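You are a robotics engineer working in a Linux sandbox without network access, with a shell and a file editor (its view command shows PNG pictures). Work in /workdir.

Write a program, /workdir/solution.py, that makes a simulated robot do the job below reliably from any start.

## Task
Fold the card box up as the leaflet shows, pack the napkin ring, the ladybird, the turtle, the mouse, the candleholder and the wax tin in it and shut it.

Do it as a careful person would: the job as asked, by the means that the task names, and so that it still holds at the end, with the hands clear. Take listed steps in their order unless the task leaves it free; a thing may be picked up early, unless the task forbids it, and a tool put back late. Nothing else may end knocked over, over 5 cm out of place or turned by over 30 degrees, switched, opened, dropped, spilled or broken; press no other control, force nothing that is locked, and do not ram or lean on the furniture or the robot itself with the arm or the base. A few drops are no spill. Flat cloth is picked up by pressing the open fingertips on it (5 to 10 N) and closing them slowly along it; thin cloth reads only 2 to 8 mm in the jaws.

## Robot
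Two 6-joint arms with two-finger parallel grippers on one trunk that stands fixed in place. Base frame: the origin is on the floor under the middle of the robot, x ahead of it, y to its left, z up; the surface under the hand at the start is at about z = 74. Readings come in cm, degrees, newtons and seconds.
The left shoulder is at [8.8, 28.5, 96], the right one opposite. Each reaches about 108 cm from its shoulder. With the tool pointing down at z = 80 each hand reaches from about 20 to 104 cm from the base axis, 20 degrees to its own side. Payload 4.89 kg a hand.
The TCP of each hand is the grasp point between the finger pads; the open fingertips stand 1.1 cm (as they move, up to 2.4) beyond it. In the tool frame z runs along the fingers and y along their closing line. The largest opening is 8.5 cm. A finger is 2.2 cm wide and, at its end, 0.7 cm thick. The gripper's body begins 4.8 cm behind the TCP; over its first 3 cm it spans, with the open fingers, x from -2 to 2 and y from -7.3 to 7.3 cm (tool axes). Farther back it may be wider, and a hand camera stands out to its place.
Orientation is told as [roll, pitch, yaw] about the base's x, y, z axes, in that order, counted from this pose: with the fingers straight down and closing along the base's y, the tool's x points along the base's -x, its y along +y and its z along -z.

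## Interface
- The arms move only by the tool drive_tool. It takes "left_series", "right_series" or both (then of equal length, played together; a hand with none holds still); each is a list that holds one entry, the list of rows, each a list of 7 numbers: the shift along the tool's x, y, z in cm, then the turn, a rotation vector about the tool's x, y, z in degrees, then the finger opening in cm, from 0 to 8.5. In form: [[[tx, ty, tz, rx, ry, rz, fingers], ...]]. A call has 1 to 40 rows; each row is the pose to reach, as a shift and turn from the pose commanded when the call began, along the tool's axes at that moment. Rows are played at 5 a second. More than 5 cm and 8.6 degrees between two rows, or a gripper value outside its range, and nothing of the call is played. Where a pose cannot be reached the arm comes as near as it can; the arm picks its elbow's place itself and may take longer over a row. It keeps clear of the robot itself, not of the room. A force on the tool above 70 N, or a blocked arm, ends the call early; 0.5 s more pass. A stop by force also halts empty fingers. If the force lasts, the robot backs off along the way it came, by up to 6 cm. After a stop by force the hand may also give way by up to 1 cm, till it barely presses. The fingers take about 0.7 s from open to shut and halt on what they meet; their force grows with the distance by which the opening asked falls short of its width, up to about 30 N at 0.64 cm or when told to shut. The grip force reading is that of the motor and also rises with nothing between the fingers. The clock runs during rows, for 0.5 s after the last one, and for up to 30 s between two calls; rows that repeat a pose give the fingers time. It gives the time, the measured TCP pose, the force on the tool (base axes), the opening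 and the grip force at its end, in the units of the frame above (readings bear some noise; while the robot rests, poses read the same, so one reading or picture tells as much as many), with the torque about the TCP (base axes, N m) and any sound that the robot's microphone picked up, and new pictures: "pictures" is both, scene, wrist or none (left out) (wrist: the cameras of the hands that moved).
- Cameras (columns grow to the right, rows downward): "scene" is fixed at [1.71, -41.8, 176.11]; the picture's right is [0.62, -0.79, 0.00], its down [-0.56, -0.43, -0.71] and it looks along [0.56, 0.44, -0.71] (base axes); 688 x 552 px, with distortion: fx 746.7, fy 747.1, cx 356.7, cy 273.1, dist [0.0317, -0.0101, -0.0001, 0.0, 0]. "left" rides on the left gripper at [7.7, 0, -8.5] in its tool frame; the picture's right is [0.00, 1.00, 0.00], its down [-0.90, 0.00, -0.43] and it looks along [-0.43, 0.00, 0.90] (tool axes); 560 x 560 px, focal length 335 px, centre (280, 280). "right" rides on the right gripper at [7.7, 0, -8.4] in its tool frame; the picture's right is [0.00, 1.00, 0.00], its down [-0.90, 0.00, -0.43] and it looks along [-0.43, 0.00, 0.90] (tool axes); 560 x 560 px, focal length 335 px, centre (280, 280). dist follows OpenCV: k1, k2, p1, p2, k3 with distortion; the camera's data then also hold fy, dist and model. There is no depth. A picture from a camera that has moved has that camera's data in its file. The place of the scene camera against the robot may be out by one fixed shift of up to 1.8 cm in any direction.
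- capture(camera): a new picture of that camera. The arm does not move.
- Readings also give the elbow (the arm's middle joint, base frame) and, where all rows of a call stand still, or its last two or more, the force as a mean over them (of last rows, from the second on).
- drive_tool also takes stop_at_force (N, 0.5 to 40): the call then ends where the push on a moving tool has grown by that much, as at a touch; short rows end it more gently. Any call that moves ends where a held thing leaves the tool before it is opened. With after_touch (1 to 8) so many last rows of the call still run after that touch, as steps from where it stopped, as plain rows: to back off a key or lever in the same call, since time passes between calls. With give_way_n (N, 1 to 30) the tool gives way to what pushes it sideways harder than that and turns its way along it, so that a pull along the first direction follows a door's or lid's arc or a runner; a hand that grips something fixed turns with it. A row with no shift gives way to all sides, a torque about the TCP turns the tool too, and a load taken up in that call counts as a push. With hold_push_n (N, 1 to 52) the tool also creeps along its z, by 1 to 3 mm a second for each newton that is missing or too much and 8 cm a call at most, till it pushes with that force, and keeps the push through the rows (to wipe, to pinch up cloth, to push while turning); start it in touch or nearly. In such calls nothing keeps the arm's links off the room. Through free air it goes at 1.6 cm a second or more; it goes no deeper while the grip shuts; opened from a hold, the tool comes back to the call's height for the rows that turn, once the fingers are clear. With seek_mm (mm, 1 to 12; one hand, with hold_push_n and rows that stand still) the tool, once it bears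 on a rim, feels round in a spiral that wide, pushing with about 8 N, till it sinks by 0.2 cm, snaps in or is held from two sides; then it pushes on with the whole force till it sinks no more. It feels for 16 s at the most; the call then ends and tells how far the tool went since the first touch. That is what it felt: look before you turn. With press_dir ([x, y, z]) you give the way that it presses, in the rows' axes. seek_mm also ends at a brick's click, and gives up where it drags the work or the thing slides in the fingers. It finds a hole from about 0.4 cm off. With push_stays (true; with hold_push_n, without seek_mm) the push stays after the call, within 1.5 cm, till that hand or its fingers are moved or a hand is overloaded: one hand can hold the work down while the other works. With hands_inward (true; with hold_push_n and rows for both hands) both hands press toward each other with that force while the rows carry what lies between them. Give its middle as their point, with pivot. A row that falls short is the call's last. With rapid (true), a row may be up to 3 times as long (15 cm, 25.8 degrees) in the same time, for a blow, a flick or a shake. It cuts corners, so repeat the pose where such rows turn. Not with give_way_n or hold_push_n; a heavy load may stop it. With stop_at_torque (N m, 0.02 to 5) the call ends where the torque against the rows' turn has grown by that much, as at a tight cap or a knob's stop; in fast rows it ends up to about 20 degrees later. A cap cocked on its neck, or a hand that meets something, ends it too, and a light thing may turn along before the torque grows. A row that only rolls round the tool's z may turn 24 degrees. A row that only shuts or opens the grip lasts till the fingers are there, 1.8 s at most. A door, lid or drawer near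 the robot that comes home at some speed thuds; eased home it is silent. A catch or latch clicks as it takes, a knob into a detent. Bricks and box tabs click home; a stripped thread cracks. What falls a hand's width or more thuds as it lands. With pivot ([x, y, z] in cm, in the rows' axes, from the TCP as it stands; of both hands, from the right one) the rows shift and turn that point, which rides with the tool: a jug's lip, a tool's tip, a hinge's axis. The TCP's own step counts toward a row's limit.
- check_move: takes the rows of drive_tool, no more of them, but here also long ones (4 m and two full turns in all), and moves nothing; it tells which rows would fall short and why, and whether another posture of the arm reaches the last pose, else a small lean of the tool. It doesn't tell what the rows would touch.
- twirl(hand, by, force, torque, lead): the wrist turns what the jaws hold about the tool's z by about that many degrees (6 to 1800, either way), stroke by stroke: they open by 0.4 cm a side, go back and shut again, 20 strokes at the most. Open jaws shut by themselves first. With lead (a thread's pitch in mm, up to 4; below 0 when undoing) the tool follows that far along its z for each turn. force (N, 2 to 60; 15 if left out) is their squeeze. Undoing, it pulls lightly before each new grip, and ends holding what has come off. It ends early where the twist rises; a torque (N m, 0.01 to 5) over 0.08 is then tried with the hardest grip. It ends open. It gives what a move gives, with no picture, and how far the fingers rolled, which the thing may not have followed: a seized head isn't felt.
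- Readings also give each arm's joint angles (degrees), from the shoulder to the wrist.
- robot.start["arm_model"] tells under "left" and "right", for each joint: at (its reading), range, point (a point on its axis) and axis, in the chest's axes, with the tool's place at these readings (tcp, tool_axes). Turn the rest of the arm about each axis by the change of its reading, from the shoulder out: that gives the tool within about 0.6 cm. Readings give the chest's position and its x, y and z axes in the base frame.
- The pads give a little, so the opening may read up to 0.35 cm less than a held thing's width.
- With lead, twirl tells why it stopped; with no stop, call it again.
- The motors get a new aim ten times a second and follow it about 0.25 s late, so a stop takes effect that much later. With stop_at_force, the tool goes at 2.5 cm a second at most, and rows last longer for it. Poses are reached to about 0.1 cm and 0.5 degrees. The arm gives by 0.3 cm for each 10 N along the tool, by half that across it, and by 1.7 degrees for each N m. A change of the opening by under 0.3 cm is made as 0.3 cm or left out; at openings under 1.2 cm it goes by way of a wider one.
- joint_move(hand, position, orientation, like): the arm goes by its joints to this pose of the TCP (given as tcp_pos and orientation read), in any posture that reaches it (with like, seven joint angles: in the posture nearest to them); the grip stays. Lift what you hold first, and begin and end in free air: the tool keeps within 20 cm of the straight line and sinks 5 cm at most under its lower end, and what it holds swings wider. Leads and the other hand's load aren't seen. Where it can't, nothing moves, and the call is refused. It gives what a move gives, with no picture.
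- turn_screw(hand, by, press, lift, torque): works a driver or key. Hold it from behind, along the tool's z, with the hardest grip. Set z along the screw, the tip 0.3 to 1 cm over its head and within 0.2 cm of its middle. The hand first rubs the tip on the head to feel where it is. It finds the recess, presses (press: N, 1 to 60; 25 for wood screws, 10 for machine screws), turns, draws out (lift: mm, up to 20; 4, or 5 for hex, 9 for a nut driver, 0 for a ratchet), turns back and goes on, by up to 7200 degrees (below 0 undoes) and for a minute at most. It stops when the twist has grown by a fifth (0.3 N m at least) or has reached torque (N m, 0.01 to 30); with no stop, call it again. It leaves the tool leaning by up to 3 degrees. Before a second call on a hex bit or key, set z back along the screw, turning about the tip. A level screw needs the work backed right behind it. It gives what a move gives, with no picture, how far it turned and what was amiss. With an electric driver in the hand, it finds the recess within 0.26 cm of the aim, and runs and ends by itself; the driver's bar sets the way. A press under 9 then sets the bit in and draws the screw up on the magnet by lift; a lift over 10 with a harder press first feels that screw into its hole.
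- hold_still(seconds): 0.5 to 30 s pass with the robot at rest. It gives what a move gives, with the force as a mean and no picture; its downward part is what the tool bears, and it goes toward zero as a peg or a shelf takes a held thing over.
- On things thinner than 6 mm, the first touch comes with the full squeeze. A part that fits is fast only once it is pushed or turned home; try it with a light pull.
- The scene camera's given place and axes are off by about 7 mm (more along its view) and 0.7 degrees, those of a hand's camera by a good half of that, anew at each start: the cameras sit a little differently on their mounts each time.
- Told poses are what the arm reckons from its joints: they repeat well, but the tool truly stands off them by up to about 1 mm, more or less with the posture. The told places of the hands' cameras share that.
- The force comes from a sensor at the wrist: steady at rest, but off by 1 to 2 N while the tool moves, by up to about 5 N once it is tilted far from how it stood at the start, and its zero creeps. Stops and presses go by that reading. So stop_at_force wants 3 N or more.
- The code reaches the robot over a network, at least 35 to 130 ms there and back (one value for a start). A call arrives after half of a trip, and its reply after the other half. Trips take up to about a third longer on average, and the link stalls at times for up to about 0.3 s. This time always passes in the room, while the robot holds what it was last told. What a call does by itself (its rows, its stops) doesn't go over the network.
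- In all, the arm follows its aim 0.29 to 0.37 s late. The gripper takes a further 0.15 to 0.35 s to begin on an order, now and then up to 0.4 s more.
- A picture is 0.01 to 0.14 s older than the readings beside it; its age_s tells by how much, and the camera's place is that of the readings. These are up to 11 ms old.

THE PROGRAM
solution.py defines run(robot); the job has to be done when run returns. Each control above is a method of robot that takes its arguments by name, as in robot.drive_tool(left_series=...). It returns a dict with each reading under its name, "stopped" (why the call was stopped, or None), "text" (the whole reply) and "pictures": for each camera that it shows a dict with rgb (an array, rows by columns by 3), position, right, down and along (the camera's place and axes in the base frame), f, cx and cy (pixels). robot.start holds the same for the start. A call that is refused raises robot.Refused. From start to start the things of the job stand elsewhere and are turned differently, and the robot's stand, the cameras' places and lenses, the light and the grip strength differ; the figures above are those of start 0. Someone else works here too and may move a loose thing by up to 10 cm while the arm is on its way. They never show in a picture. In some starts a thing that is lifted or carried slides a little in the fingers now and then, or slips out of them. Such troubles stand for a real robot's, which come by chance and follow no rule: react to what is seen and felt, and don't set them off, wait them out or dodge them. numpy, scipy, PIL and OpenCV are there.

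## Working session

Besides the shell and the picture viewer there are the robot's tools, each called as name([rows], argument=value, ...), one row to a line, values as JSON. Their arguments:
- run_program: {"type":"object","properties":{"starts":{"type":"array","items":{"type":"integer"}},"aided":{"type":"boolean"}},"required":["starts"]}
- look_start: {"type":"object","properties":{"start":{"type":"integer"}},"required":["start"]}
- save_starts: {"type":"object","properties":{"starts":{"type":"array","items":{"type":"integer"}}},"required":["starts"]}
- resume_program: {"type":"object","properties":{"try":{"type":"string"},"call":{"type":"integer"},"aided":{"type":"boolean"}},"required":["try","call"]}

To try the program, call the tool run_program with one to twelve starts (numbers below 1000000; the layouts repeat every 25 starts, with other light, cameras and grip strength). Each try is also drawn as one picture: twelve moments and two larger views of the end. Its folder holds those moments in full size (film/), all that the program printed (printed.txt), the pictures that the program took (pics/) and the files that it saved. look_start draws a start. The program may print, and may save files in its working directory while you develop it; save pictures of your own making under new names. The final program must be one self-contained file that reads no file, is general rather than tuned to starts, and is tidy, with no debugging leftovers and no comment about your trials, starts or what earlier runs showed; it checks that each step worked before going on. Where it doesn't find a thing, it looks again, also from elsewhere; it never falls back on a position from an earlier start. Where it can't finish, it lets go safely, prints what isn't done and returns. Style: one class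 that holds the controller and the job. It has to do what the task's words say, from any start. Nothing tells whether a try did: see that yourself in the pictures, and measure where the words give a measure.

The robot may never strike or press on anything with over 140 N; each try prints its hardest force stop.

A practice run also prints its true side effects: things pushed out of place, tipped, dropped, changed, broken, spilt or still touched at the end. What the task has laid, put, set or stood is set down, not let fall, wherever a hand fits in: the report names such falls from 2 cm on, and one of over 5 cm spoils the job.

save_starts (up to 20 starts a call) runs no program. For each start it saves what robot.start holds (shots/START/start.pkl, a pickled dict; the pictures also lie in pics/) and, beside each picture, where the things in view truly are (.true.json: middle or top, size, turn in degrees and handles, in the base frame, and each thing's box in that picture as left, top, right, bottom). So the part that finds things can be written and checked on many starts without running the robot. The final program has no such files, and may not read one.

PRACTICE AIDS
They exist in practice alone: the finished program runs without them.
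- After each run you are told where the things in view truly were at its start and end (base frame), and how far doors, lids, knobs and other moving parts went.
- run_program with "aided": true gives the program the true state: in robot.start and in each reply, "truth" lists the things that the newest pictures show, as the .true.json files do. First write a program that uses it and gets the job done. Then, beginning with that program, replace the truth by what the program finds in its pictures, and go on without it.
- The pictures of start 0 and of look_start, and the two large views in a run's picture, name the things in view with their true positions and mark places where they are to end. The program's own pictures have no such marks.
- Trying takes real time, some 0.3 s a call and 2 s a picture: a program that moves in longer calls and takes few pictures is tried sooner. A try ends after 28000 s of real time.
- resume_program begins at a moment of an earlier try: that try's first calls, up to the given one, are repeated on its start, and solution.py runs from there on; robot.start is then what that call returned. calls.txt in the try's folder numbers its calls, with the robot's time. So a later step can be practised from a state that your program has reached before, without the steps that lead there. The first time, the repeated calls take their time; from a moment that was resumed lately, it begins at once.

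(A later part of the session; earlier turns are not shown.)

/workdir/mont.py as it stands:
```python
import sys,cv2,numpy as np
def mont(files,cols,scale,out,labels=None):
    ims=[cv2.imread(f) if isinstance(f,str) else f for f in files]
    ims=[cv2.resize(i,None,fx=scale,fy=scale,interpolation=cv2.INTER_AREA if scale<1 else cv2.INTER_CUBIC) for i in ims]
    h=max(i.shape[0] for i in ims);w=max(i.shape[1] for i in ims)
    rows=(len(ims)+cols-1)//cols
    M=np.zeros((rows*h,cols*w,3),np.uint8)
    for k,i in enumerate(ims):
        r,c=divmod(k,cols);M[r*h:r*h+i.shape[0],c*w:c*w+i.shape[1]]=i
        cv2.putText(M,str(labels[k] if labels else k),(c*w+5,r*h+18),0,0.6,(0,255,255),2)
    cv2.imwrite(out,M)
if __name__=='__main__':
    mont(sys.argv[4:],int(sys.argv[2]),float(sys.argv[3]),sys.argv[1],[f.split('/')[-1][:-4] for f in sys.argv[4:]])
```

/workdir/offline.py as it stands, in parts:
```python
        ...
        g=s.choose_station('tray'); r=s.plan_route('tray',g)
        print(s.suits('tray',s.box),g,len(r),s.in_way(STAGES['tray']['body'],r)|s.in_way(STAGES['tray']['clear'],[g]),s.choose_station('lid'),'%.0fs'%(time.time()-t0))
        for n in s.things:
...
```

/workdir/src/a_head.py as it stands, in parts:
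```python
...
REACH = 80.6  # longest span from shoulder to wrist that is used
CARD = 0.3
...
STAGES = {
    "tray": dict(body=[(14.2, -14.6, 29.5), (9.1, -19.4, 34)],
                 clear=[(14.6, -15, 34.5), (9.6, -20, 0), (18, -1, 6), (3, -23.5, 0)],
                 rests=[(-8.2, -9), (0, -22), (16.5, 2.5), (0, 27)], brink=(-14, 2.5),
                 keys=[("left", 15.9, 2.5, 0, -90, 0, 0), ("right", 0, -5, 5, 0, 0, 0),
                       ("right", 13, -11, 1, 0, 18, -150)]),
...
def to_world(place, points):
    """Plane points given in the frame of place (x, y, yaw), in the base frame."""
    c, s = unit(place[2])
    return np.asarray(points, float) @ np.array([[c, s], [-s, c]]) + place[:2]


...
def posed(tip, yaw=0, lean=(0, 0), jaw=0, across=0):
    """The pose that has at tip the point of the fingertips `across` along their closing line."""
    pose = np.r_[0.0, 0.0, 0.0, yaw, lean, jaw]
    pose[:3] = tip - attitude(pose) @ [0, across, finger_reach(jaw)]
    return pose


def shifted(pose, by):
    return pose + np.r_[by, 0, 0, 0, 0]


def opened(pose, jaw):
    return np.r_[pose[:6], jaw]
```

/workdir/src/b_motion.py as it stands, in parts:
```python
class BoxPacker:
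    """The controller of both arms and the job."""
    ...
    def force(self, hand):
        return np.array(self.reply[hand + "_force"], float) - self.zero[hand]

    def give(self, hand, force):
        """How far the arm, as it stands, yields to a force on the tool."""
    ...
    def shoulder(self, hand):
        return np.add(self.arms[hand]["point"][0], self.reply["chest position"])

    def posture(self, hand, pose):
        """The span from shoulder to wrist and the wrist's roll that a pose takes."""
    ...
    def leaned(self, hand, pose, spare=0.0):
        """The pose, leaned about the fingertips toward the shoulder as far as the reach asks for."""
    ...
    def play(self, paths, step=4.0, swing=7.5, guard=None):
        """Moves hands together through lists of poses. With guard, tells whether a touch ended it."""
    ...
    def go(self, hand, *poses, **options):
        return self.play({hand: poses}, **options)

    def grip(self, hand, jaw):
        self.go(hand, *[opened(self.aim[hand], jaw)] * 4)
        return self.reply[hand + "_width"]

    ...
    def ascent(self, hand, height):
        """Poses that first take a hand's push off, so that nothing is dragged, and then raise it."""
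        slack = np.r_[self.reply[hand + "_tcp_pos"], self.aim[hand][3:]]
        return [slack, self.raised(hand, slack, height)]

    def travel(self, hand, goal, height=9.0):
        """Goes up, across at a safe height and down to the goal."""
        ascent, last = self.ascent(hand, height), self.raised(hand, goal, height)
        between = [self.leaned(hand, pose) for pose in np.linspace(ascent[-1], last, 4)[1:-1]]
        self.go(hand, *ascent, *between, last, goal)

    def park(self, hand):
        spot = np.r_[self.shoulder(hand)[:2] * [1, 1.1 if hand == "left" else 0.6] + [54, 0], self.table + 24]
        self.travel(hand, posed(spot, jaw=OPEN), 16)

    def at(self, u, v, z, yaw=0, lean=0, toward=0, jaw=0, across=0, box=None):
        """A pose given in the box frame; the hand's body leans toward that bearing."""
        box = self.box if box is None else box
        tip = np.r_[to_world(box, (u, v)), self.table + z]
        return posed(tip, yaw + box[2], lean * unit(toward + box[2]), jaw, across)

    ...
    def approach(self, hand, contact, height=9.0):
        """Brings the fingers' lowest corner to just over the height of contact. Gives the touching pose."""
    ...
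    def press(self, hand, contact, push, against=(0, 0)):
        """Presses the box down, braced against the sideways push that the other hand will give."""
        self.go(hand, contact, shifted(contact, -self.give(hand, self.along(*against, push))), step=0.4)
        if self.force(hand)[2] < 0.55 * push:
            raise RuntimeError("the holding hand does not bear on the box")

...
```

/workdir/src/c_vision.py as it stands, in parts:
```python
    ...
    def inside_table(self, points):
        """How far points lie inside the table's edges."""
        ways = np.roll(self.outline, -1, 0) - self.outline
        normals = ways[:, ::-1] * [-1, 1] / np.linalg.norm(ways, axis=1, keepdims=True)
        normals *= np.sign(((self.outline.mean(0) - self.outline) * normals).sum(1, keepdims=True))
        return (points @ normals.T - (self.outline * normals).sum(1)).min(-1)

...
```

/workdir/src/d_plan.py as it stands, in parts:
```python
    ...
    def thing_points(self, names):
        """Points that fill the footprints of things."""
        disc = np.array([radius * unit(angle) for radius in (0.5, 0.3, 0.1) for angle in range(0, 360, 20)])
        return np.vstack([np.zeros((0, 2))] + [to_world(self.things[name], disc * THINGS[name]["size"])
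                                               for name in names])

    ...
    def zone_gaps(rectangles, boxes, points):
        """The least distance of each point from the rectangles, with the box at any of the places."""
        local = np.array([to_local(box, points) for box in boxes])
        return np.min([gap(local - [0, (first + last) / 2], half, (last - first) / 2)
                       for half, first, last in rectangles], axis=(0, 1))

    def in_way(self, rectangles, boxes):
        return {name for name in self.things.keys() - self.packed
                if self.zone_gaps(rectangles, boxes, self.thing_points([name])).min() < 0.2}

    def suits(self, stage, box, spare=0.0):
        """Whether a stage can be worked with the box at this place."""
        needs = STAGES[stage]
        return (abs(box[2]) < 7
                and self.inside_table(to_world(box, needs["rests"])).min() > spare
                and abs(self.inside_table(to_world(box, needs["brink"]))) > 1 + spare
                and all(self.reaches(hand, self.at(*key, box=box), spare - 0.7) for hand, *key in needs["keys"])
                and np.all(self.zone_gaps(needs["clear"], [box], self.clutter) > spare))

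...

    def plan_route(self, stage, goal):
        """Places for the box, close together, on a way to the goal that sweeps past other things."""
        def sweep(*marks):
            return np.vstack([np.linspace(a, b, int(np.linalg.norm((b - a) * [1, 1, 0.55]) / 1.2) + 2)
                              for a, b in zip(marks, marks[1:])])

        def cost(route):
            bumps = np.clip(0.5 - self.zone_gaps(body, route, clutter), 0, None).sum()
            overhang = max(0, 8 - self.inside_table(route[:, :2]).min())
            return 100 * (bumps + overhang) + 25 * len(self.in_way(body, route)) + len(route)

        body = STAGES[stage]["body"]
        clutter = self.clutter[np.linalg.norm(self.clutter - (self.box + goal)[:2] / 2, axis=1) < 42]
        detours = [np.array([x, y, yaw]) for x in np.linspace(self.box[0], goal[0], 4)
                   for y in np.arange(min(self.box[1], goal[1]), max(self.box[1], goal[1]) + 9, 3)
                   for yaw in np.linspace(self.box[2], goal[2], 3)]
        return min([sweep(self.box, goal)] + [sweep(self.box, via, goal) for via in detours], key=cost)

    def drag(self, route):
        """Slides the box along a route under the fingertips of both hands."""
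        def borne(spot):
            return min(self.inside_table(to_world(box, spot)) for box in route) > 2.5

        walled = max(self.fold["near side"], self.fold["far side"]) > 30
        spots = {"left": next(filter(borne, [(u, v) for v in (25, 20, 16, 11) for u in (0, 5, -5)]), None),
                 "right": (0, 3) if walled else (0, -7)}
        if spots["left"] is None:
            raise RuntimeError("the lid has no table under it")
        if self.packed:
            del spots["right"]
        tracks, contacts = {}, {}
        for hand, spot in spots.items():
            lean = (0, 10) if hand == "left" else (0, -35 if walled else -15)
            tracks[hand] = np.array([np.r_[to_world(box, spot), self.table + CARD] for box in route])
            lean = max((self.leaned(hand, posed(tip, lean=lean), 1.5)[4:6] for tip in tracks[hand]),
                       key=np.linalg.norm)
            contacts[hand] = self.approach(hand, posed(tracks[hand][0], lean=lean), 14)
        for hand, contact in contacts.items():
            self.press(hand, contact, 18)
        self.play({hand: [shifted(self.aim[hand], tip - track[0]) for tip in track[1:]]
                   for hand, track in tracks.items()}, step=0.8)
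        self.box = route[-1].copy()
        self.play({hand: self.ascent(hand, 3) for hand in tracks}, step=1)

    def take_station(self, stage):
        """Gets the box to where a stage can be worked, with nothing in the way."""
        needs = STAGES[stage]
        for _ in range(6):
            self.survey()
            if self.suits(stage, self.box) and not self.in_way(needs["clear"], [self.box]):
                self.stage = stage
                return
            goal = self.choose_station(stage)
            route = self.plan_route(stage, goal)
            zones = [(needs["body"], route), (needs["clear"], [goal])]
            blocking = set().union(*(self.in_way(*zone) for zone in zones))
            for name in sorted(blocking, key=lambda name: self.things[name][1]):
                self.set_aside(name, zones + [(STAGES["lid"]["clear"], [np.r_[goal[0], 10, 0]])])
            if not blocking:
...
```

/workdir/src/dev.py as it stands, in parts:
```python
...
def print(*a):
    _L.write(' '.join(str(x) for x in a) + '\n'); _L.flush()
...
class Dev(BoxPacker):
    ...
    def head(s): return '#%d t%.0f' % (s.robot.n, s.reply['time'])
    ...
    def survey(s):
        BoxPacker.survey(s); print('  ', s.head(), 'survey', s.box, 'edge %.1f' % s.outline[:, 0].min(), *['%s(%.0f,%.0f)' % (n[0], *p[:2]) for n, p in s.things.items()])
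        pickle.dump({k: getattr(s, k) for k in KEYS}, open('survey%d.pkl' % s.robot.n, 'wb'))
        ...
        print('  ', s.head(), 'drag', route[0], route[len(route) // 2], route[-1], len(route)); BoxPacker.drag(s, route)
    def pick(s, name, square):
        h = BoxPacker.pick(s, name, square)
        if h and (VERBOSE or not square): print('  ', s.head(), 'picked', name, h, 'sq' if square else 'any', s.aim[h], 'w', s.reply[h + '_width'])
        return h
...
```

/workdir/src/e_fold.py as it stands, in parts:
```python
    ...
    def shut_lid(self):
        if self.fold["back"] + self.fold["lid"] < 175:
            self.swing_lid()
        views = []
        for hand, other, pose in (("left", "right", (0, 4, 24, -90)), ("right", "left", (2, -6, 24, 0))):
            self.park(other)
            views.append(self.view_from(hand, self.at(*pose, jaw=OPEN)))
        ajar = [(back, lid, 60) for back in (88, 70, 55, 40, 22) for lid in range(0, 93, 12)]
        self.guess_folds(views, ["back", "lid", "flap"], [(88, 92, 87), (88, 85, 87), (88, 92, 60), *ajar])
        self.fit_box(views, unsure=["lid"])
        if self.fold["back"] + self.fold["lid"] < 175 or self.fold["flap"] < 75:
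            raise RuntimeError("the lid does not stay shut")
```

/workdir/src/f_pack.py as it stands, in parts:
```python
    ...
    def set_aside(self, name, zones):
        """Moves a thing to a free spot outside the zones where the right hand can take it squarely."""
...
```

run_program(starts=[0,9,12,16], aided=true)

```text
start 0: the program ran to its end; ended at 1180 s after 564 calls; force stops 1, the hardest at 70 N; side effects: none; picture: runs/044_start0/film.png
truly, at the start (base frame, cm): card box middle [83.7, 30.4, 74.1], turned 18.0 degrees; napkin ring middle [65.7, 8.3, 75.0], turned 157.0 degrees; card box inside top [83.7, 30.6, 74.3], turned 18.0 degrees; ladybird middle [99.0, -4.1, 74.9], turned 5.0 degrees; turtle middle [71.8, -3.1, 74.9], turned 63.0 degrees; mouse middle [88.8, -19.3, 75.0], turned -171.0 degrees; candleholder middle [63.7, -16.0, 75.0], turned -150.0 degrees; wax tin middle [64.2, -3.3, 74.9], turned 175.0 degrees; card box left back ear middle [69.3, 37.3, 74.1], turned to 0.0 degrees (shut 90.0, open 0.0); card box left lid wing middle [66.8, 48.0, 74.1], turned to 0.0 degrees (shut 90.0, open 0.0); card box left side middle [72.7, 26.8, 74.1], turned to 0.0 degrees (shut 90.0, open 0.0); card box back wall middle [80.3, 40.9, 74.1], turned to -0.0 degrees (shut 90.0, open 0.0); tray middle [74.0, -24.5, 75.2], turned -90.0 degrees; card box lid middle [77.0, 50.9, 74.1], turned to 0.0 degrees (shut 90.0, open 0.0); card box lid flap middle [73.8, 60.5, 74.1], turned to 0.0 degrees (shut 90.0, open 0.0); card box left front ear middle [76.2, 16.1, 74.1], turned to -0.0 degrees (shut 90.0, open 0.0)
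truly, at the end (base frame, cm): tray middle [74.0, -24.5, 75.2], turned -90.0 degrees; card box back wall middle [70.1, 25.7, 76.6], turned to 87.4 degrees (shut 90.0, open 0.0); card box lid middle [70.5, 17.7, 79.0], turned to 92.6 degrees (shut 90.0, open 0.0); card box left lid wing middle [61.9, 16.9, 77.1], turned to 92.7 degrees (shut 90.0, open 0.0); card box left side middle [61.4, 16.5, 76.6], turned to 90.0 degrees (shut 90.0, open 0.0); card box right lid wing middle [79.2, 17.8, 77.1], turned to 91.0 degrees (shut 90.0, open 0.0); card box wall top middle [71.0, 8.6, 79.0], turned to 82.1 degrees (shut 90.0, open 0.0); card box right side middle [79.7, 17.4, 76.6], turned to 90.1 degrees (shut 90.0, open 0.0); card box front wall middle [71.0, 8.3, 76.6], turned to 89.4 degrees (shut 90.0, open 0.0); card box inner wall middle [71.0, 9.0, 76.7], turned to 97.0 degrees (shut 90.0, open 0.0); card box lid flap middle [70.9, 9.4, 77.0], turned to 87.0 degrees (shut 90.0, open 0.0)
truly, parts that move: card box left back ear turns from 90 (shut) to 0 (open) degrees: 0 at the start, -70.5 to 160.4 on the way, 89.4 at the end; card box left lid wing turns from 90 (shut) to 0 (open) degrees: 0 at the start, 0 to 160.2 on the way, 92.7 at the end; card box left side turns from 90 (shut) to 0 (open) degrees: 0 at the start, 0 to 158.4 on the way, 90 at the end; card box back wall turns from 90 (shut) to 0 (open) degrees: -0 at the start, -0.2 to 90.6 on the way, 87.4 at the end; card box lid turns from 90 (shut) to 0 (open) degrees: 0 at the start, -0.2 to 92.6 on the way, 92.6 at the end; card box lid flap turns from 90 (shut) to 0 (open) degrees: 0 at the start, 0 to 104.9 on the way, 87 at the end; card box left front ear turns from 90 (shut) to 0 (open) degrees: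 -0 at the start, -70.5 to 155.2 on the way, 89.6 at the end; card box front wall turns from 90 (shut) to 0 (open) degrees: -0 at the start, -0.1 to 90.6 on the way, 89.4 at the end

start 9: the program ran to its end; ended at 1034 s after 501 calls; force stops 0; side effects: none; picture: runs/044_start9/film.png
truly, at the start (base frame, cm): card box middle [81.4, 22.5, 74.1], turned 49.0 degrees; napkin ring middle [64.3, 0.4, 75.0], turned 57.0 degrees; card box inside top [81.3, 22.7, 74.3], turned 49.0 degrees; ladybird middle [68.8, -18.0, 74.9], turned -57.0 degrees; turtle middle [85.3, -19.6, 74.9], turned -150.0 degrees; mouse middle [89.0, -10.5, 75.0], turned 83.0 degrees; candleholder middle [95.8, -4.1, 75.0], turned -172.0 degrees; wax tin middle [86.6, -28.7, 74.9], turned -74.0 degrees; card box lid middle [65.2, 36.9, 74.1], turned to -0.0 degrees (shut 90.0, open 0.0); card box back wall middle [73.1, 29.9, 74.1], turned to -0.0 degrees (shut 90.0, open 0.0); card box left lid wing middle [58.0, 29.1, 74.1], turned to 0.0 degrees (shut 90.0, open 0.0); card box right lid wing middle [71.9, 45.0, 74.1], turned to 0.0 degrees (shut 90.0, open 0.0); card box left back ear middle [65.5, 21.2, 74.1], turned to 0.0 degrees (shut 90.0, open 0.0); card box lid flap middle [57.6, 43.5, 74.1], turned to 0.0 degrees (shut 90.0, open 0.0); card box right back ear middle [80.8, 38.5, 74.1], turned to 0.0 degrees (shut 90.0, open 0.0); tray middle [74.0, -34.5, 75.2], turned -90.0 degrees
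truly, at the end (base frame, cm): tray middle [74.0, -34.5, 75.2], turned -90.0 degrees; card box back wall middle [70.0, 20.2, 76.6], turned to 87.3 degrees (shut 90.0, open 0.0); card box wall top middle [71.7, 3.1, 79.0], turned to 83.9 degrees (shut 90.0, open 0.0); card box front wall middle [71.7, 2.8, 76.6], turned to 89.4 degrees (shut 90.0, open 0.0); card box inner wall middle [71.6, 3.5, 76.7], turned to 95.2 degrees (shut 90.0, open 0.0); card box lid flap middle [71.6, 3.9, 77.0], turned to 87.0 degrees (shut 90.0, open 0.0); card box lid middle [70.8, 12.1, 79.0], turned to 92.6 degrees (shut 90.0, open 0.0); card box left lid wing middle [62.2, 11.0, 77.1], turned to 91.8 degrees (shut 90.0, open 0.0); card box left side middle [61.8, 10.6, 76.6], turned to 90.3 degrees (shut 90.0, open 0.0); card box right lid wing middle [79.5, 12.6, 77.1], turned to 90.3 degrees (shut 90.0, open 0.0)
truly, parts that move: card box lid turns from 90 (shut) to 0 (open) degrees: -0 at the start, -0.8 to 92.6 on the way, 92.6 at the end; card box back wall turns from 90 (shut) to 0 (open) degrees: -0 at the start, -0.2 to 90.6 on the way, 87.3 at the end; card box left lid wing turns from 90 (shut) to 0 (open) degrees: 0 at the start, 0 to 158.7 on the way, 91.8 at the end; card box right lid wing turns from 90 (shut) to 0 (open) degrees: 0 at the start, 0 to 155.9 on the way, 90.3 at the end; card box left back ear turns from 90 (shut) to 0 (open) degrees: 0 at the start, -71 to 161.4 on the way, 89.4 at the end; card box lid flap turns from 90 (shut) to 0 (open) degrees: 0 at the start, 0 to 105.8 on the way, 87 at the end; card box right back ear turns from 90 (shut) to 0 (open) degrees: 0 at the start, -66.3 to 151.7 on the way, 89.4 at the end; card box right side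 turns from 90 (shut) to 0 (open) degrees: 0 at the start, 0 to 157.2 on the way, 90.3 at the end

start 12: the program ran to its end; ended at 127 s after 81 calls; force stops 0; side effects: none; picture: runs/044_start12/film.png
truly, at the start (base frame, cm): card box middle [80.4, 9.1, 74.1], turned -1.0 degrees; napkin ring middle [84.5, -16.5, 75.0], turned 4.0 degrees; card box inside top [80.4, 9.2, 74.3], turned -1.0 degrees; ladybird middle [82.9, -24.9, 74.9], turned -73.0 degrees; turtle middle [103.0, -0.8, 74.9], turned -39.0 degrees; mouse middle [92.3, -23.2, 75.0], turned 148.0 degrees; candleholder middle [74.4, -24.2, 75.0], turned 23.0 degrees; wax tin middle [110.3, -23.8, 74.9], turned -23.0 degrees; card box left back ear middle [69.0, 20.2, 74.1], turned to 0.0 degrees (shut 90.0, open 0.0); card box left side middle [68.8, 9.2, 74.1], turned to -0.0 degrees (shut 90.0, open 0.0); card box left lid wing middle [70.1, 31.2, 74.1], turned to 0.0 degrees (shut 90.0, open 0.0); card box left front ear middle [68.7, -2.0, 74.1], turned to -0.0 degrees (shut 90.0, open 0.0); card box back wall middle [80.5, 20.1, 74.1], turned to -0.0 degrees (shut 90.0, open 0.0); card box lid middle [80.7, 30.7, 74.1], turned to 0.0 degrees (shut 90.0, open 0.0); tray middle [84.0, -39.5, 75.2], turned -90.0 degrees; card box front wall middle [80.2, -2.0, 74.1], turned to -0.0 degrees (shut 90.0, open 0.0)
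truly, at the end (base frame, cm): card box middle [79.5, 15.8, 74.2], turned 1.0 degrees; napkin ring middle [84.5, -16.5, 75.0], turned 4.0 degrees; card box inside top [79.5, 15.9, 74.3], turned 1.0 degrees; ladybird middle [82.9, -24.9, 74.9], turned -73.0 degrees; turtle middle [103.0, -0.8, 74.9], turned -39.0 degrees; mouse middle [92.3, -23.2, 75.0], turned 148.0 degrees; candleholder middle [74.4, -24.2, 75.0], turned 23.0 degrees; wax tin middle [110.3, -23.8, 74.9], turned -23.0 degrees; card box left lid wing middle [68.6, 37.5, 74.2], turned to 0.6 degrees (shut 90.0, open 0.0); card box lid flap middle [78.9, 47.5, 74.2], turned to 0.3 degrees (shut 90.0, open 0.0); card box lid middle [79.1, 37.4, 74.1], turned to 0.0 degrees (shut 90.0, open 0.0); card box left back ear middle [67.8, 26.6, 74.2], turned to 0.3 degrees (shut 90.0, open 0.0); card box back wall middle [79.3, 26.9, 74.2], turned to -0.0 degrees (shut 90.0, open 0.0); tray middle [84.0, -39.5, 75.2], turned -90.0 degrees; card box right lid wing middle [89.7, 37.9, 74.2], turned to 0.3 degrees (shut 90.0, open 0.0); card box left front ear middle [68.2, 4.3, 74.2], turned to 0.0 degrees (shut 90.0, open 0.0)
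truly, parts that move: card box left back ear turns from 90 (shut) to 0 (open) degrees: 0 at the start, 0 to 0.3 on the way, 0.3 at the end; card box left side turns from 90 (shut) to 0 (open) degrees: -0 at the start, -0 to 0.2 on the way, 0.2 at the end; card box left lid wing turns from 90 (shut) to 0 (open) degrees: 0 at the start, 0 to 0.6 on the way, 0.6 at the end; card box left front ear turns from 90 (shut) to 0 (open) degrees: -0 at the start, -0 to -0 on the way, 0 at the end; card box back wall turns from 90 (shut) to 0 (open) degrees: -0 at the start, -0 to -0 on the way, -0 at the end; card box lid turns from 90 (shut) to 0 (open) degrees: 0 at the start, 0 to 0 on the way, 0 at the end; card box front wall turns from 90 (shut) to 0 (open) degrees: -0 at the start, -0 to -0 on the way, 0 at the end; card box inner wall turns from 90 (shut) to 0 (open) degrees: 0 at the start, 0 to 0 on the way, 0 at the end

start 16: the program ran to its end; ended at 1113 s after 529 calls; force stops 0; side effects: none; picture: runs/044_start16/film.png
truly, at the start (base frame, cm): card box middle [84.3, 24.1, 74.1], turned 34.0 degrees; napkin ring middle [96.8, -8.6, 75.0], turned -41.0 degrees; card box inside top [84.3, 24.3, 74.3], turned 34.0 degrees; ladybird middle [74.3, -11.5, 74.9], turned -46.0 degrees; turtle middle [67.4, 9.5, 74.9], turned -96.0 degrees; mouse middle [85.4, -8.7, 75.0], turned 37.0 degrees; candleholder middle [75.2, 6.0, 75.0], turned 134.0 degrees; wax tin middle [74.5, -4.0, 74.9], turned 163.0 degrees; card box left lid wing middle [63.4, 36.5, 74.1], turned to 0.0 degrees (shut 90.0, open 0.0); card box left back ear middle [68.6, 26.9, 74.1], turned to 0.0 degrees (shut 90.0, open 0.0); card box lid middle [72.4, 42.1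, 74.1], turned to 0.0 degrees (shut 90.0, open 0.0); card box left side middle [74.7, 17.7, 74.1], turned to 0.0 degrees (shut 90.0, open 0.0); card box back wall middle [78.2, 33.3, 74.1], turned to -0.0 degrees (shut 90.0, open 0.0); card box lid flap middle [66.8, 50.5, 74.1], turned to 0.0 degrees (shut 90.0, open 0.0); tray middle [74.0, -24.5, 75.2], turned -90.0 degrees; card box right lid wing middle [81.0, 48.2, 74.1], turned to 0.0 degrees (shut 90.0, open 0.0)
truly, at the end (base frame, cm): tray middle [74.0, -24.5, 75.2], turned -90.0 degrees; card box back wall middle [69.3, 20.3, 76.6], turned to 87.3 degrees (shut 90.0, open 0.0); card box wall top middle [69.8, 3.2, 79.0], turned to 82.1 degrees (shut 90.0, open 0.0); card box front wall middle [69.8, 2.9, 76.6], turned to 89.4 degrees (shut 90.0, open 0.0); card box inner wall middle [69.8, 3.6, 76.7], turned to 97.0 degrees (shut 90.0, open 0.0); card box lid flap middle [69.8, 4.0, 77.1], turned to 87.4 degrees (shut 90.0, open 0.0); card box lid middle [69.5, 12.3, 79.0], turned to 92.1 degrees (shut 90.0, open 0.0); card box left lid wing middle [60.9, 11.7, 77.2], turned to 91.0 degrees (shut 90.0, open 0.0); card box left side middle [60.4, 11.3, 76.6], turned to 89.8 degrees (shut 90.0, open 0.0); card box right lid wing middle [78.2, 12.2, 77.2], turned to 90.8 degrees (shut 90.0, open 0.0)
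truly, parts that move: card box left lid wing turns from 90 (shut) to 0 (open) degrees: 0 at the start, 0 to 157 on the way, 91 at the end; card box left back ear turns from 90 (shut) to 0 (open) degrees: 0 at the start, -72.6 to 160.3 on the way, 89.4 at the end; card box lid turns from 90 (shut) to 0 (open) degrees: 0 at the start, -0.3 to 92.1 on the way, 92.1 at the end; card box left side turns from 90 (shut) to 0 (open) degrees: 0 at the start, 0 to 159 on the way, 89.8 at the end; card box back wall turns from 90 (shut) to 0 (open) degrees: -0 at the start, -0.4 to 90.6 on the way, 87.3 at the end; card box lid flap turns from 90 (shut) to 0 (open) degrees: 0 at the start, 0 to 105.2 on the way, 87.4 at the end; card box right lid wing turns from 90 (shut) to 0 (open) degrees: 0 at the start, 0 to 156.6 on the way, 90.8 at the end; card box front wall turns from 90 (shut) to 0 (open) degrees: -0 at the start, -0.1 to 90.5 on the way, 89.4 at the end
```

```bash
cd /workdir && ./S 4
```

```text
== 044_start0
   #43 t73 picked napkin ring right any [65.55  8.15 76.59  0.   -0.   -0.    0.  ] w 4.31
   #56 t94 drag [83.67 30.43 18.15] [76.38 26.71  9.07] [69.1 23.   0. ] 17
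   #72 t132 FIT FAILED [69.1 23.   0. ] err [-4.86 -0.65 -9.  ] | 
   #72 t132 drag [73.79 24.4   9.15] [71.44 23.7   4.57] [69.1 23.   0. ] 7
   TEXT 207 heard: click, click
   #230 t477 picked napkin ring right any [78.5  -6.15 76.59  0.   -0.   -0.    0.  ] w 4.31
   #242 t499 picked turtle right any [71.65 -3.4  76.67 63.   -0.   -0.    0.  ] w 3.29
   #254 t522 picked wax tin right any [64.15 -3.4  76.54 60.   -0.   -0.    0.  ] w 4.37
   #267 t543 drag [71.42 23.55  5.45] [70.26 15.77  2.73] [69.1  8.   0. ] 15
   STOP 274 stopped in row 15 (left hand): the force on the tool passed its limit at 70 N (the readings are from after the stop); the commanded pose is now the measured o
Trying to stand the near wing up: stopped in row 15 (left hand): the force on the tool passed its limit at 70 N (the readings are from after the stop); the commanded pose
   #284 t578 FIT FAILED [71.42 23.55  5.45] err [1.16 6.39 2.45] | 
   #393 t825 picked ladybird right any [ 98.37  -4.21  76.81   6.   -26.85  -2.82   0.  ] w 2.94
Trying to shut the lid: the lid does not stay shut.
Trying to shut the lid: the lid does not stay shut.
Trying to shut the lid: the lid does not stay shut.
Not done: shut the lid.
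#564 t1180 real 773 err [ 0.04 -0.   -0.05] | 
== 044_start12
   #35 t54 drag [80.26  9.17 -0.7 ] [79.31 13.64 -0.3 ] [78.6 17.   0. ] 8
Trying to stand the near side up: there is no room to work on the box.
Trying to stand the near side up: there is no room to work on the box.
Trying to stand the near side up: there is no room to work on the box.
Not done: stand the near side up; stand the far side up; fold the back ears in; fold the front ears in; roll the front wall over; stand the near wing up; stand the far wi
#81 t127 real 77 err [-0.09  0.09  0.13] | 
== 044_start16
   #43 t74 picked turtle right any [ 67.35   9.7   76.73 -96.    -0.    -0.     0.  ] w 3.28
   #56 t95 drag [84.25 24.06 33.61] [82.23 29.79 14.56] [69.1 28.   0. ] 27
   #73 t137 FIT FAILED [69.1 28.   0. ] err [ -5.11   1.78 -15.  ] | 
   #81 t157 picked candleholder right any [75.1   5.85 76.71 -9.   -0.    0.    0.  ] w 3.6
   #94 t178 drag [74.46 27.63 14.83] [71.78 24.32  7.41] [69.1 21.   0. ] 11
   #110 t213 FIT FAILED [69.1 21.   0. ] err [-2.77 -1.52 -6.  ] | 
   TEXT 226 heard: click, click
   #240 t505 drag [71.39 22.79  6.72] [70.14 16.36  3.06] [69.1 11.   0. ] 12
   #348 t749 picked napkin ring right any [ 96.54  -8.5   76.78   0.   -15.    -0.     0.  ] w 4.28
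Trying to shut the lid: the lid does not stay shut.
Trying to shut the lid: the lid does not stay shut.
Trying to shut the lid: the lid does not stay shut.
Not done: shut the lid.
#529 t1113 real 732 err [ 0.03 -0.06 -0.47] | 
== 044_start9
   #35 t52 drag [81.39 22.55 48.59] [75.   23.83 23.32] [69.1 25.   0. ] 26
   #51 t88 FIT FAILED [69.1 25.   0. ] err [ -5.8   2.2 -18. ] | 
   #59 t107 picked napkin ring right any [64.15  0.3  76.6   0.   -0.   -0.    0.  ] w 4.16
   #72 t128 drag [75.3  24.71 17.88] [72.02 16.39  8.41] [69.1  9.   0. ] 18
   #88 t164 FIT FAILED [69.1  9.   0. ] err [-2.38 -2.57 -6.  ] | LLW=1 RLW=1
   TEXT 209 heard: click, click
   #383 t813 picked candleholder right any [ 95.55  -4.34  76.79  39.   -13.99 -11.33   0.  ] w 3.6
Trying to shut the lid: the lid does not stay shut.
Trying to shut the lid: the lid does not stay shut.
Trying to shut the lid: the lid does not stay shut.
Not done: shut the lid.
#501 t1034 real 692 err [0.07 0.07 0.42] | 
```

```bash
cd /workdir && grep -A4 "shut the lid$" runs/044_start9/log.txt | cut -c1-150; python3 mont.py v/a.png 2 0.9 $(ls runs/044_start9/pics/*.png | tail -2); sed -n '268,275p' runs/044_start0/calls.txt; ls runs/044_start0/film
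```

```text
#423 t897 shut the lid
   #429 t909 fit [70.87 11.52  5.41]   err [ 0.06 -0.09  0.41] | 
   #455 t967 fit [70.81 11.4   5.4 ] lid=85  err [-0.09  0.01  0.4 ] | BW=87 IW=95 lid=93 LF=87 WT=84
Trying to shut the lid: the lid does not stay shut.
   #467 t979 fit [70.9  11.38  5.32]   err [-0.   -0.02  0.32] | LBE=89 RBE=89
268 549.1 s drive_tool
269 552.0 s drive_tool
270 556.5 s drive_tool
271 559.4 s drive_tool
272 561.1 s drive_tool
273 562.8 s drive_tool
274 566.4 s drive_tool
275 568.5 s drive_tool
00_0s.png
01_39s.png
02_79s.png
03_139s.png
04_195s.png
05_277s.png
06_395s.png
07_549s.png
08_718s.png
09_884s.png
10_1042s.png
11_1180s.png
```

View /workdir/v/a.png

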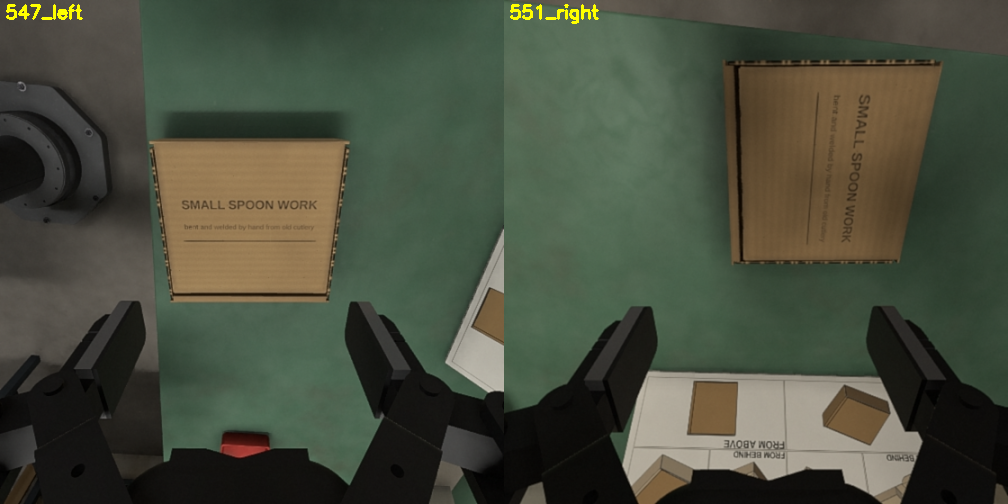

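```bash
cd /workdir && python3 - <<'E'
p='src/d_plan.py'; s=open(p).read()
a=s.index('    def suits'); b=s.index('    def plan_route')
s=s[:a]+'''    def leeway(self, stage, box):
        """By how much a place of the box meets the tightest need of a stage."""
        needs = STAGES[stage]
        return min((6 - abs(box[2])) / 3,
                   self.inside_table(to_world(box, needs["rests"])).min(),
                   abs(self.inside_table(to_world(box, needs["brink"]))) - 0.9,
                   *(REACH + 0.7 - self.posture(hand, self.at(*key, box=box))[0] for hand, *key in needs["keys"]),
                   self.zone_gaps(needs["clear"], [box], self.clutter).min(initial=9))

    def choose_station(self, stage):
        """A place near the table's front edge that suits a stage and has the fewest things in the way."""
        def cost(box):
            return (100 * max(0, 0.9 - self.leeway(stage, box)) + 0.1 * abs(box[1] - 10) - 0.5 * box[0]
                    + 10 * len(self.in_way(STAGES[stage]["clear"], [box], 1.0)))

        edge = self.outline[:, 0].min()
        station = min((np.array([edge + inset, y, 0]) for inset in (10.6, 10.0, 9.5, 9.0) for y in range(-4, 29)),
                      key=cost)
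        if self.leeway(stage, station) < 0:
            raise RuntimeError("there is no room to work on the box")
        return station

'''+s[b:]
s=s.replace('''    def in_way(self, rectangles, boxes):
        return {name for name in self.things.keys() - self.packed
                if self.zone_gaps(rectangles, boxes, self.thing_points([name])).min() < 0.2}''','''    def in_way(self, rectangles, boxes, margin=0.2):
        return {name for name in self.things.keys() - self.packed
                if self.zone_gaps(rectangles, boxes, self.thing_points([name])).min() < margin}''')
a=s.index('    def drag(')
s=s[:a]+'''    def drag(self, route):
        """Slides the blank along a route under the fingertips of both hands; it lags behind a little."""
        def borne(spot):
            return min(self.inside_table(to_world(box, spot)) for box in route) > 3.5

        walled = max(self.fold["near side"], self.fold["far side"]) > 30
        spots = {"left": next(filter(borne, [(u, v) for v in (25, 20, 16, 11) for u in (0, 5, -5)]), None),
                 "right": (0, 0) if walled else (0, -7)}
        if spots["left"] is None:
            raise RuntimeError("the lid has no table under it")
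        tracks, contacts = {}, {}
        for hand, spot in spots.items():
            lean = (0, 0) if hand == "left" else (0, -10)
            tracks[hand] = np.array([np.r_[to_world(box, spot), self.table + CARD] for box in route])
            lean = max((self.leaned(hand, posed(tip, lean=lean), 1.5)[4:6] for tip in tracks[hand]),
                       key=np.linalg.norm)
            contacts[hand] = self.approach(hand, posed(tracks[hand][0], lean=lean), 14)
        for hand, contact in contacts.items():
            self.press(hand, contact, 18)
        for mark in (0, *range(1, len(route), 2), -1, -1):
            goals = {}
            for hand, track in tracks.items():
                pose = shifted(contacts[hand], track[mark] - track[0])
                pose[2] = self.reply[hand + "_tcp_pos"][2]
                goals[hand] = [shifted(pose, -self.give(hand, np.r_[self.force(hand)[:2], 16]))]
            self.play(goals, step=0.6)
        self.box = route[-1].copy()
        self.play({hand: self.ascent(hand, 3) for hand in tracks}, step=1)

    def tow(self, route):
        """Slides the box along a route by its finished front wall."""
        def astride(box, jaw, z=3.0):
            return self.leaned("right", opened(self.at(0, -8.35, z, box=box), jaw))

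        self.park("left")
        self.travel("right", astride(self.box, 3.2, 6.5))
        if self.go("right", astride(self.box, 3.2), step=0.5, guard=6) or not 0.6 < self.grip("right", 0) < 1.6:
            raise RuntimeError("the front wall is not in the fingers")
        self.go("right", *[astride(box, 0) for box in route], step=0.6)
        self.box = route[-1].copy()
        self.grip("right", 3)
        self.go("right", astride(self.box, 3, 8))

    def take_station(self, stage):
        """Gets the box to where a stage can be worked, with nothing in the way."""
        needs = STAGES[stage]
        for _ in range(12):
            self.survey()
            if self.leeway(stage, self.box) > 0 and not self.in_way(needs["clear"], [self.box]):
                self.stage = stage
                return
            goal = self.choose_station(stage)
            route = self.plan_route(stage, goal)
            zones = [(needs["body"], route), (needs["clear"], [goal])]
            blocking = set().union(*(self.in_way(*zone) for zone in zones))
            for name in sorted(blocking, key=lambda name: self.things[name][1]):
                self.set_aside(name, zones + [(STAGES["lid"]["clear"], [np.r_[goal[0], 10, 0]])])
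            if blocking:
                continue
            if self.fold["inner"] > 80:
                self.tow(route)
            else:
                self.drag(route[:10])
        raise RuntimeError("the box does not get to a place where it can be worked on")
'''
open(p,'w').write(s)
p='src/b_motion.py'; s=open(p).read()
s=s.replace('''        spot = np.r_[self.shoulder(hand)[:2] * [1, 1.1 if hand == "left" else 0.6] + [54, 0], self.table + 24]
''','''        spot = np.r_[self.shoulder(hand)[:2] + (54, 14 if hand == "left" else 6), self.table + 24]
''')
open(p,'w').write(s)
p='src/e_fold.py'; s=open(p).read()
s=s.replace('("right", "left", (2, -6, 24, 0))','("right", "left", (-7, -3, 18, 0, 30, 180))')
s=s.replace('[(88, 92, 87), (88, 85, 87), (88, 92, 60), *ajar]','[(88, 92, 87), (88, 84, 87), *ajar]').replace('for lid in range(0, 93, 12)]','for lid in range(0, 80, 11)]')
s=s.replace(' < 175 or self.fold["flap"] < 75:',' < 175:')
open(p,'w').write(s)
p='src/dev.py'; s=open(p).read()
s=s.replace('''    def pick(''','''    def tow(s, route):
        print('  ', s.head(), 'tow (drag)', route[0], route[-1], len(route)); BoxPacker.tow(s, route)
    def pick(''')
s=s.replace("s.survey","s.survey")
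open(p,'w').write(s)
E
sed -i "s/s.suits('tray',s.box)/round(s.leeway('tray',g),1)/" offline.py; python3 offline.py | grep -v "^   " | cut -c1-3,60-200; TRIES=2 ./mk dev 3 "stand the far side"
```

```text
0 [ 0.0, 0.1] 2.0 [69.1 24.   0. ] 17 {'napkin ring'} [69.1 13.   0. ] 5s
1 [4, 0.4] 2.0 [69.6 10.   0. ] 16 set() [69.6 10.   0. ] 4s
2 [ 0.2, 0.1] 2.0 [69.1 19.   0. ] 11 set() [69.1 11.   0. ] 5s
4 [2, 0.2] 2.0 [69.6 10.   0. ] 17 set() [69.6 10.   0. ] 5s
5 [ 0.1, 0.1] 2.0 [69.1 19.   0. ] 13 set() [69.1 10.   0. ] 4s
6 [ 'candleholder', 0.2] 2.0 [69.6 10.   0. ] 18 set() [69.6 10.   0. ] 4s
9 [ 0.2, 0.2] 1.9 [69.1 27.   0. ] 26 set() [69.1 16.   0. ] 5s
11 , 0.1, 0.1] 2.0 [74.1 10.   0. ] 13 set() [74.1 10.   0. ] 4s
12 , 0.1, 0.3] 0.9 [78.5 17.   0. ] 8 set() [79.1  4.   0. ] 4s
16 , 0.3, 0.0] 2.0 [69.1 22.   0. ] 21 {'candleholder', 'turtle'} [69.1 12.   0. ] 4s
20 , 0.1, 0.3] 2.0 [69.1 10.   0. ] 13 set() [69.1 10.   0. ] 4s
22 .1, 0.1] 2.0 [69.1 23.   0. ] 17 set() [69.1 12.   0. ] 4s
1409 solution.py
```

run_program(starts=[9], aided=true)

```text
start 9: the program ran to its end; ended at 417 s after 237 calls; force stops 1, the hardest at 70 N; side effects: none; picture: runs/045_start9/film.png
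truly, at the start (base frame, cm): card box middle [81.4, 22.5, 74.1], turned 49.0 degrees; napkin ring middle [64.3, 0.4, 75.0], turned 57.0 degrees; card box inside top [81.3, 22.7, 74.3], turned 49.0 degrees; ladybird middle [68.8, -18.0, 74.9], turned -57.0 degrees; turtle middle [85.3, -19.6, 74.9], turned -150.0 degrees; mouse middle [89.0, -10.5, 75.0], turned 83.0 degrees; candleholder middle [95.8, -4.1, 75.0], turned -172.0 degrees; wax tin middle [86.6, -28.7, 74.9], turned -74.0 degrees; card box lid middle [65.2, 36.9, 74.1], turned to -0.0 degrees (shut 90.0, open 0.0); card box back wall middle [73.1, 29.9, 74.1], turned to -0.0 degrees (shut 90.0, open 0.0); card box left lid wing middle [58.0, 29.1, 74.1], turned to 0.0 degrees (shut 90.0, open 0.0); card box right lid wing middle [71.9, 45.0, 74.1], turned to 0.0 degrees (shut 90.0, open 0.0); card box left back ear middle [65.5, 21.2, 74.1], turned to 0.0 degrees (shut 90.0, open 0.0); card box lid flap middle [57.6, 43.5, 74.1], turned to 0.0 degrees (shut 90.0, open 0.0); card box right back ear middle [80.8, 38.5, 74.1], turned to 0.0 degrees (shut 90.0, open 0.0); tray middle [74.0, -34.5, 75.2], turned -90.0 degrees
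truly, at the end (base frame, cm): card box middle [70.3, 10.2, 74.1], turned 3.0 degrees; napkin ring middle [76.6, -14.0, 75.0], turned 58.0 degrees; card box inside top [70.2, 10.4, 74.3], turned 3.0 degrees; ladybird middle [68.8, -18.0, 74.9], turned -57.0 degrees; turtle middle [85.3, -19.6, 74.9], turned -150.0 degrees; mouse middle [89.0, -10.5, 75.0], turned 83.0 degrees; candleholder middle [95.8, -4.1, 75.0], turned -172.0 degrees; wax tin middle [86.6, -28.7, 74.9], turned -74.0 degrees; tray middle [74.0, -34.5, 75.2], turned -90.0 degrees; card box lid flap middle [68.8, 41.9, 74.2], turned to 0.3 degrees (shut 90.0, open 0.0); card box left lid wing middle [58.7, 31.6, 74.2], turned to 0.4 degrees (shut 90.0, open 0.0); card box lid middle [69.3, 31.8, 74.2], turned to -0.1 degrees (shut 90.0, open 0.0); card box right lid wing middle [79.8, 32.6, 74.2], turned to 0.2 degrees (shut 90.0, open 0.0); card box inner wall middle [71.0, -6.3, 74.2], turned to -0.0 degrees (shut 90.0, open 0.0); card box left front ear middle [59.9, -0.9, 76.6], turned to -37.9 degrees (shut 90.0, open 0.0); card box left back ear middle [59.0, 20.1, 76.6], turned to -37.9 degrees (shut 90.0, open 0.0)
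truly, parts that move: card box lid turns from 90 (shut) to 0 (open) degrees: -0 at the start, -0.1 to 0.1 on the way, -0.1 at the end; card box back wall turns from 90 (shut) to 0 (open) degrees: -0 at the start, -0.1 to 0.1 on the way, 0.1 at the end; card box left lid wing turns from 90 (shut) to 0 (open) degrees: 0 at the start, 0 to 0.5 on the way, 0.4 at the end; card box right lid wing turns from 90 (shut) to 0 (open) degrees: 0 at the start, 0 to 0.2 on the way, 0.2 at the end; card box left back ear turns from 90 (shut) to 0 (open) degrees: 0 at the start, -71.1 to 0.1 on the way, -37.9 at the end; card box lid flap turns from 90 (shut) to 0 (open) degrees: 0 at the start, 0 to 0.3 on the way, 0.3 at the end; card box right back ear turns from 90 (shut) to 0 (open) degrees: 0 at the start, 0 to 0 on the way, 0 at the end; card box right side turns from 90 (shut) to 0 (open) degrees: 0 at the start, 0 to 0.3 on the way, 0.2 at the end
```

```bash
cd /workdir && ./L 130 | grep -v "survey\|z7" | head -70
```

```text
/workdir/runs/045_start9
#0 t0 find the blank
      #23 t38  l[-0.04  0.09  2.03] F[-0.7 -0.7  0.7] g0.00  
      #24 t42 stopped in row 15 (left hand): the force on the tool changed by as much as was asked; the commanded pose now lies on
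#27 t45 stand the near side up
   #35 t53 fit [81.38 22.54 48.61]   err [ 0.02  0.05 -0.39] | 
   #35 t53 drag [81.38 22.54 48.61] [78.92 23.43 38.89] [76.96 24.15 31.11] 10
      #37 t61  l[ 0.03 25.01  0.87] F[0.8 0.4 1.5] g0.00  
      #39 t68  r[ 0.01 -6.88  1.48] F[-0.5 -1.  -1.5] g0.00  
      #40 t70  l[ 0.08 24.97  0.27] F[ 0.4 -2.4 17.6] g0.00  
      #41 t72  r[-0.06 -6.88  0.6 ] F[ 0.1 -0.3 14.8] g0.00  
      #42 t73  l[ 0.07 24.97  0.28] F[ 3.8 -4.4 16.6] g0.00 r[-0.06 -6.88  0.6 ] F[-0.9 -0.2 16.4] g0.00  
      #43 t74  l[ 0.27 25.39  0.25] F[-5.8 -7.8 16.6] g0.00 r[-0.38 -6.62  0.57] F[ 2.8 -3.4 16.1] g0.00  
      #44 t75  l[ 1.88 26.47  0.26] F[-8.4 -3.6 17.1] g0.00 r[-1.29 -5.5   0.59] F[ 3.8 -5.2 15.9] g0.00  
      #45 t76  l[ 3.31 27.13  0.27] F[-7.4 -2.9 14. ] g0.00 r[-2.21 -4.46  0.59] F[ 3.1 -6.2 16.8] g0.00  
      #46 t78  l[ 4.5  27.75  0.28] F[-7.6 -2.7 14. ] g0.00 r[-3.05 -3.28  0.6 ] F[ 3.1 -6.6 16.9] g0.00  
      #47 t79  l[ 5.75 28.25  0.25] F[-7.6 -4.3 14.7] g0.00 r[-3.86 -2.18  0.61] F[ 3.6 -5.6 16.9] g0.00  
      #48 t80  l[ 5.77 28.25  0.25] F[-7.2 -4.2 14.6] g0.00 r[-3.87 -2.16  0.61] F[ 4.7 -4.8 15.8] g0.00  
      #49 t81  l[ 5.77 28.25  0.25] F[-7.1 -4.2 14.7] g0.00 r[-3.87 -2.15  0.61] F[ 4.7 -4.7 15.6] g0.00  
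      #50 t82  l[-0.05 25.09  2.93] F[-0.2 -1.1 -1.2] g0.00 r[-0.17 -6.89  3.  ] F[-0.1 -0.7 -0.5] g0.00  
   #58 t91 fit [78.42 24.06 36.38]   err [0.06 0.04 0.38] | 
      #65 t107  r[-25.48 -10.59   0.93] F[0.  0.2 1.3] g6.44  
      #66 t109  r[-25.48 -10.59   0.52] F[-0.2  0.3  1.5] g4.16  
   #66 t109 picked napkin ring right any [64.25  0.4  76.59  0.   -0.   -0.    0.  ] w 4.16
      #67 t114  r[-24.1  -29.45   3.56] F[-0.4  0.9  1.2] g4.16  
      #68 t116  r[-24.14 -29.45   1.7 ] F[-0.4  1.2  1. ] g4.16  
      #69 t119 stopped in row 13 (right hand): the force on the tool changed by as much as was asked; the commanded pose now lies 
   #69 t119 release [-24.09 -29.46   0.06] [ 0.1  0.1 -0.1] w 4.16 F [0.3, -0.4, 0.9]
      #70 t121  r[-24.09 -29.46   0.63] F[-0.1  0.9  1.7] g4.91  
   #79 t130 fit [78.4  24.05 36.38]   err [0.03 0.03 0.38] | 
   #79 t130 drag [78.4  24.05 36.38] [76.29 20.85 28.11] [74.6 18.3 21.5] 10
      #81 t139  l[-0.   16.05  0.9 ] F[-0.7  0.2 -0.2] g0.00  
      #83 t146  r[-0.07 -7.03  1.25] F[-0.4  0.6  0.3] g0.00  
      #84 t148  l[ 0.01 16.05  0.27] F[ 0.5 -2.4 16. ] g0.00  
      #85 t149  r[-0.08 -7.04  0.46] F[ 2.3 -1.1 16. ] g0.00  
      #86 t150  l[ 0.02 16.05  0.27] F[ 4.3 -3.8 14.9] g0.00 r[-0.08 -7.03  0.46] F[ 2.  -2.6 16.1] g0.00  
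      #87 t151  l[-0.22 16.01  0.26] F[ 5.5  1.7 15.6] g0.00 r[-0.82 -7.07  0.47] F[ 7.2 -0.2 17.3] g0.00  
   STOP 88 stopped in row 4 (left hand): the force on the tool passed its limit at 70 N (the readings are from after the stop); th
   TEXT 88 stops so far: 1, the hardest at 70 N
      #88 t153 stopped in row 4 (left hand): the force on the tool passed its limit at 70 N (the readings are from after the stop)
Trying to stand the near side up: stopped in row 4 (left hand): the force on the tool passed its limit at 70 N (the readings are f
   TEXT 89 stops so far: 1, the hardest at 70 N
   TEXT 90 stops so far: 1, the hardest at 70 N
   TEXT 91 stops so far: 1, the hardest at 70 N
   TEXT 92 stops so far: 1, the hardest at 70 N
   TEXT 93 stops so far: 1, the hardest at 70 N
   TEXT 96 stops so far: 1, the hardest at 70 N
   #98 t164 fit [78.07 23.54 35.69]   err [-0.    0.05 -0.31] | 
   #98 t164 drag [78.07 23.54 35.69] [76.03 20.46 27.58] [74.4  18.   21.09] 10
   TEXT 99 stops so far: 1, the hardest at 70 N
   TEXT 100 stops so far: 1, the hardest at 70 N
      #100 t174  l[-0.01 20.02  0.9 ] F[ 0.7 -0.5 -0.1] g0.00  
   TEXT 101 stops so far: 1, the hardest at 70 N
   TEXT 102 stops so far: 1, the hardest at 70 N
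      #102 t180  r[ 0.04 -6.92  1.15] F[0.1 0.1 0.8] g0.00  
   TEXT 103 stops so far: 1, the hardest at 70 N
      #103 t182  l[ 0.01 20.02  0.25] F[ 0.2  1.8 16.9] g0.00  
   TEXT 104 stops so far: 1, the hardest at 70 N
      #104 t184  r[ 0.02 -6.92  0.43] F[ 2.4 -0.9 14.8] g0.00  
   TEXT 105 stops so far: 1, the hardest at 70 N
      #105 t185  l[-0.   20.02  0.25] F[ 1.1  1.5 16.1] g0.00 r[ 0.01 -6.92  0.43] F[ 2.3 -0.7 16.9] g0.00  
   TEXT 106 stops so far: 1, the hardest at 70 N
      #106 t186  l[-0.07 19.92  0.26] F[ 1.1  6.2 17.2] g0.00 r[-0.68 -7.05  0.42] F[ 8.   0.7 16.9] g0.00  
   TEXT 107 stops so far: 1, the hardest at 70 N
      #107 t187  l[-0.39 19.18  0.27] F[ 1.3  7.7 16.9] g0.00 r[-2.65 -7.68  0.43] F[ 7.4  0.7 18. ] g0.00  
   TEXT 108 stops so far: 1, the hardest at 70 N
      #108 t189  l[-0.63 18.53  0.28] F[ 1.2  7.6 17. ] g0.00 r[-4.42 -8.16  0.42] F[ 7.1  0.6 17.4] g0.00  
   TEXT 109 stops so far: 1, the hardest at 70 N
      #109 t190  l[-0.92 17.77  0.26] F[-0.2  8.4 16.5] g0.00 r[-6.13 -8.57  0.43] F[ 8.1  0.1 18.3] g0.00  
   TEXT 110 stops so far: 1, the hardest at 70 N
```

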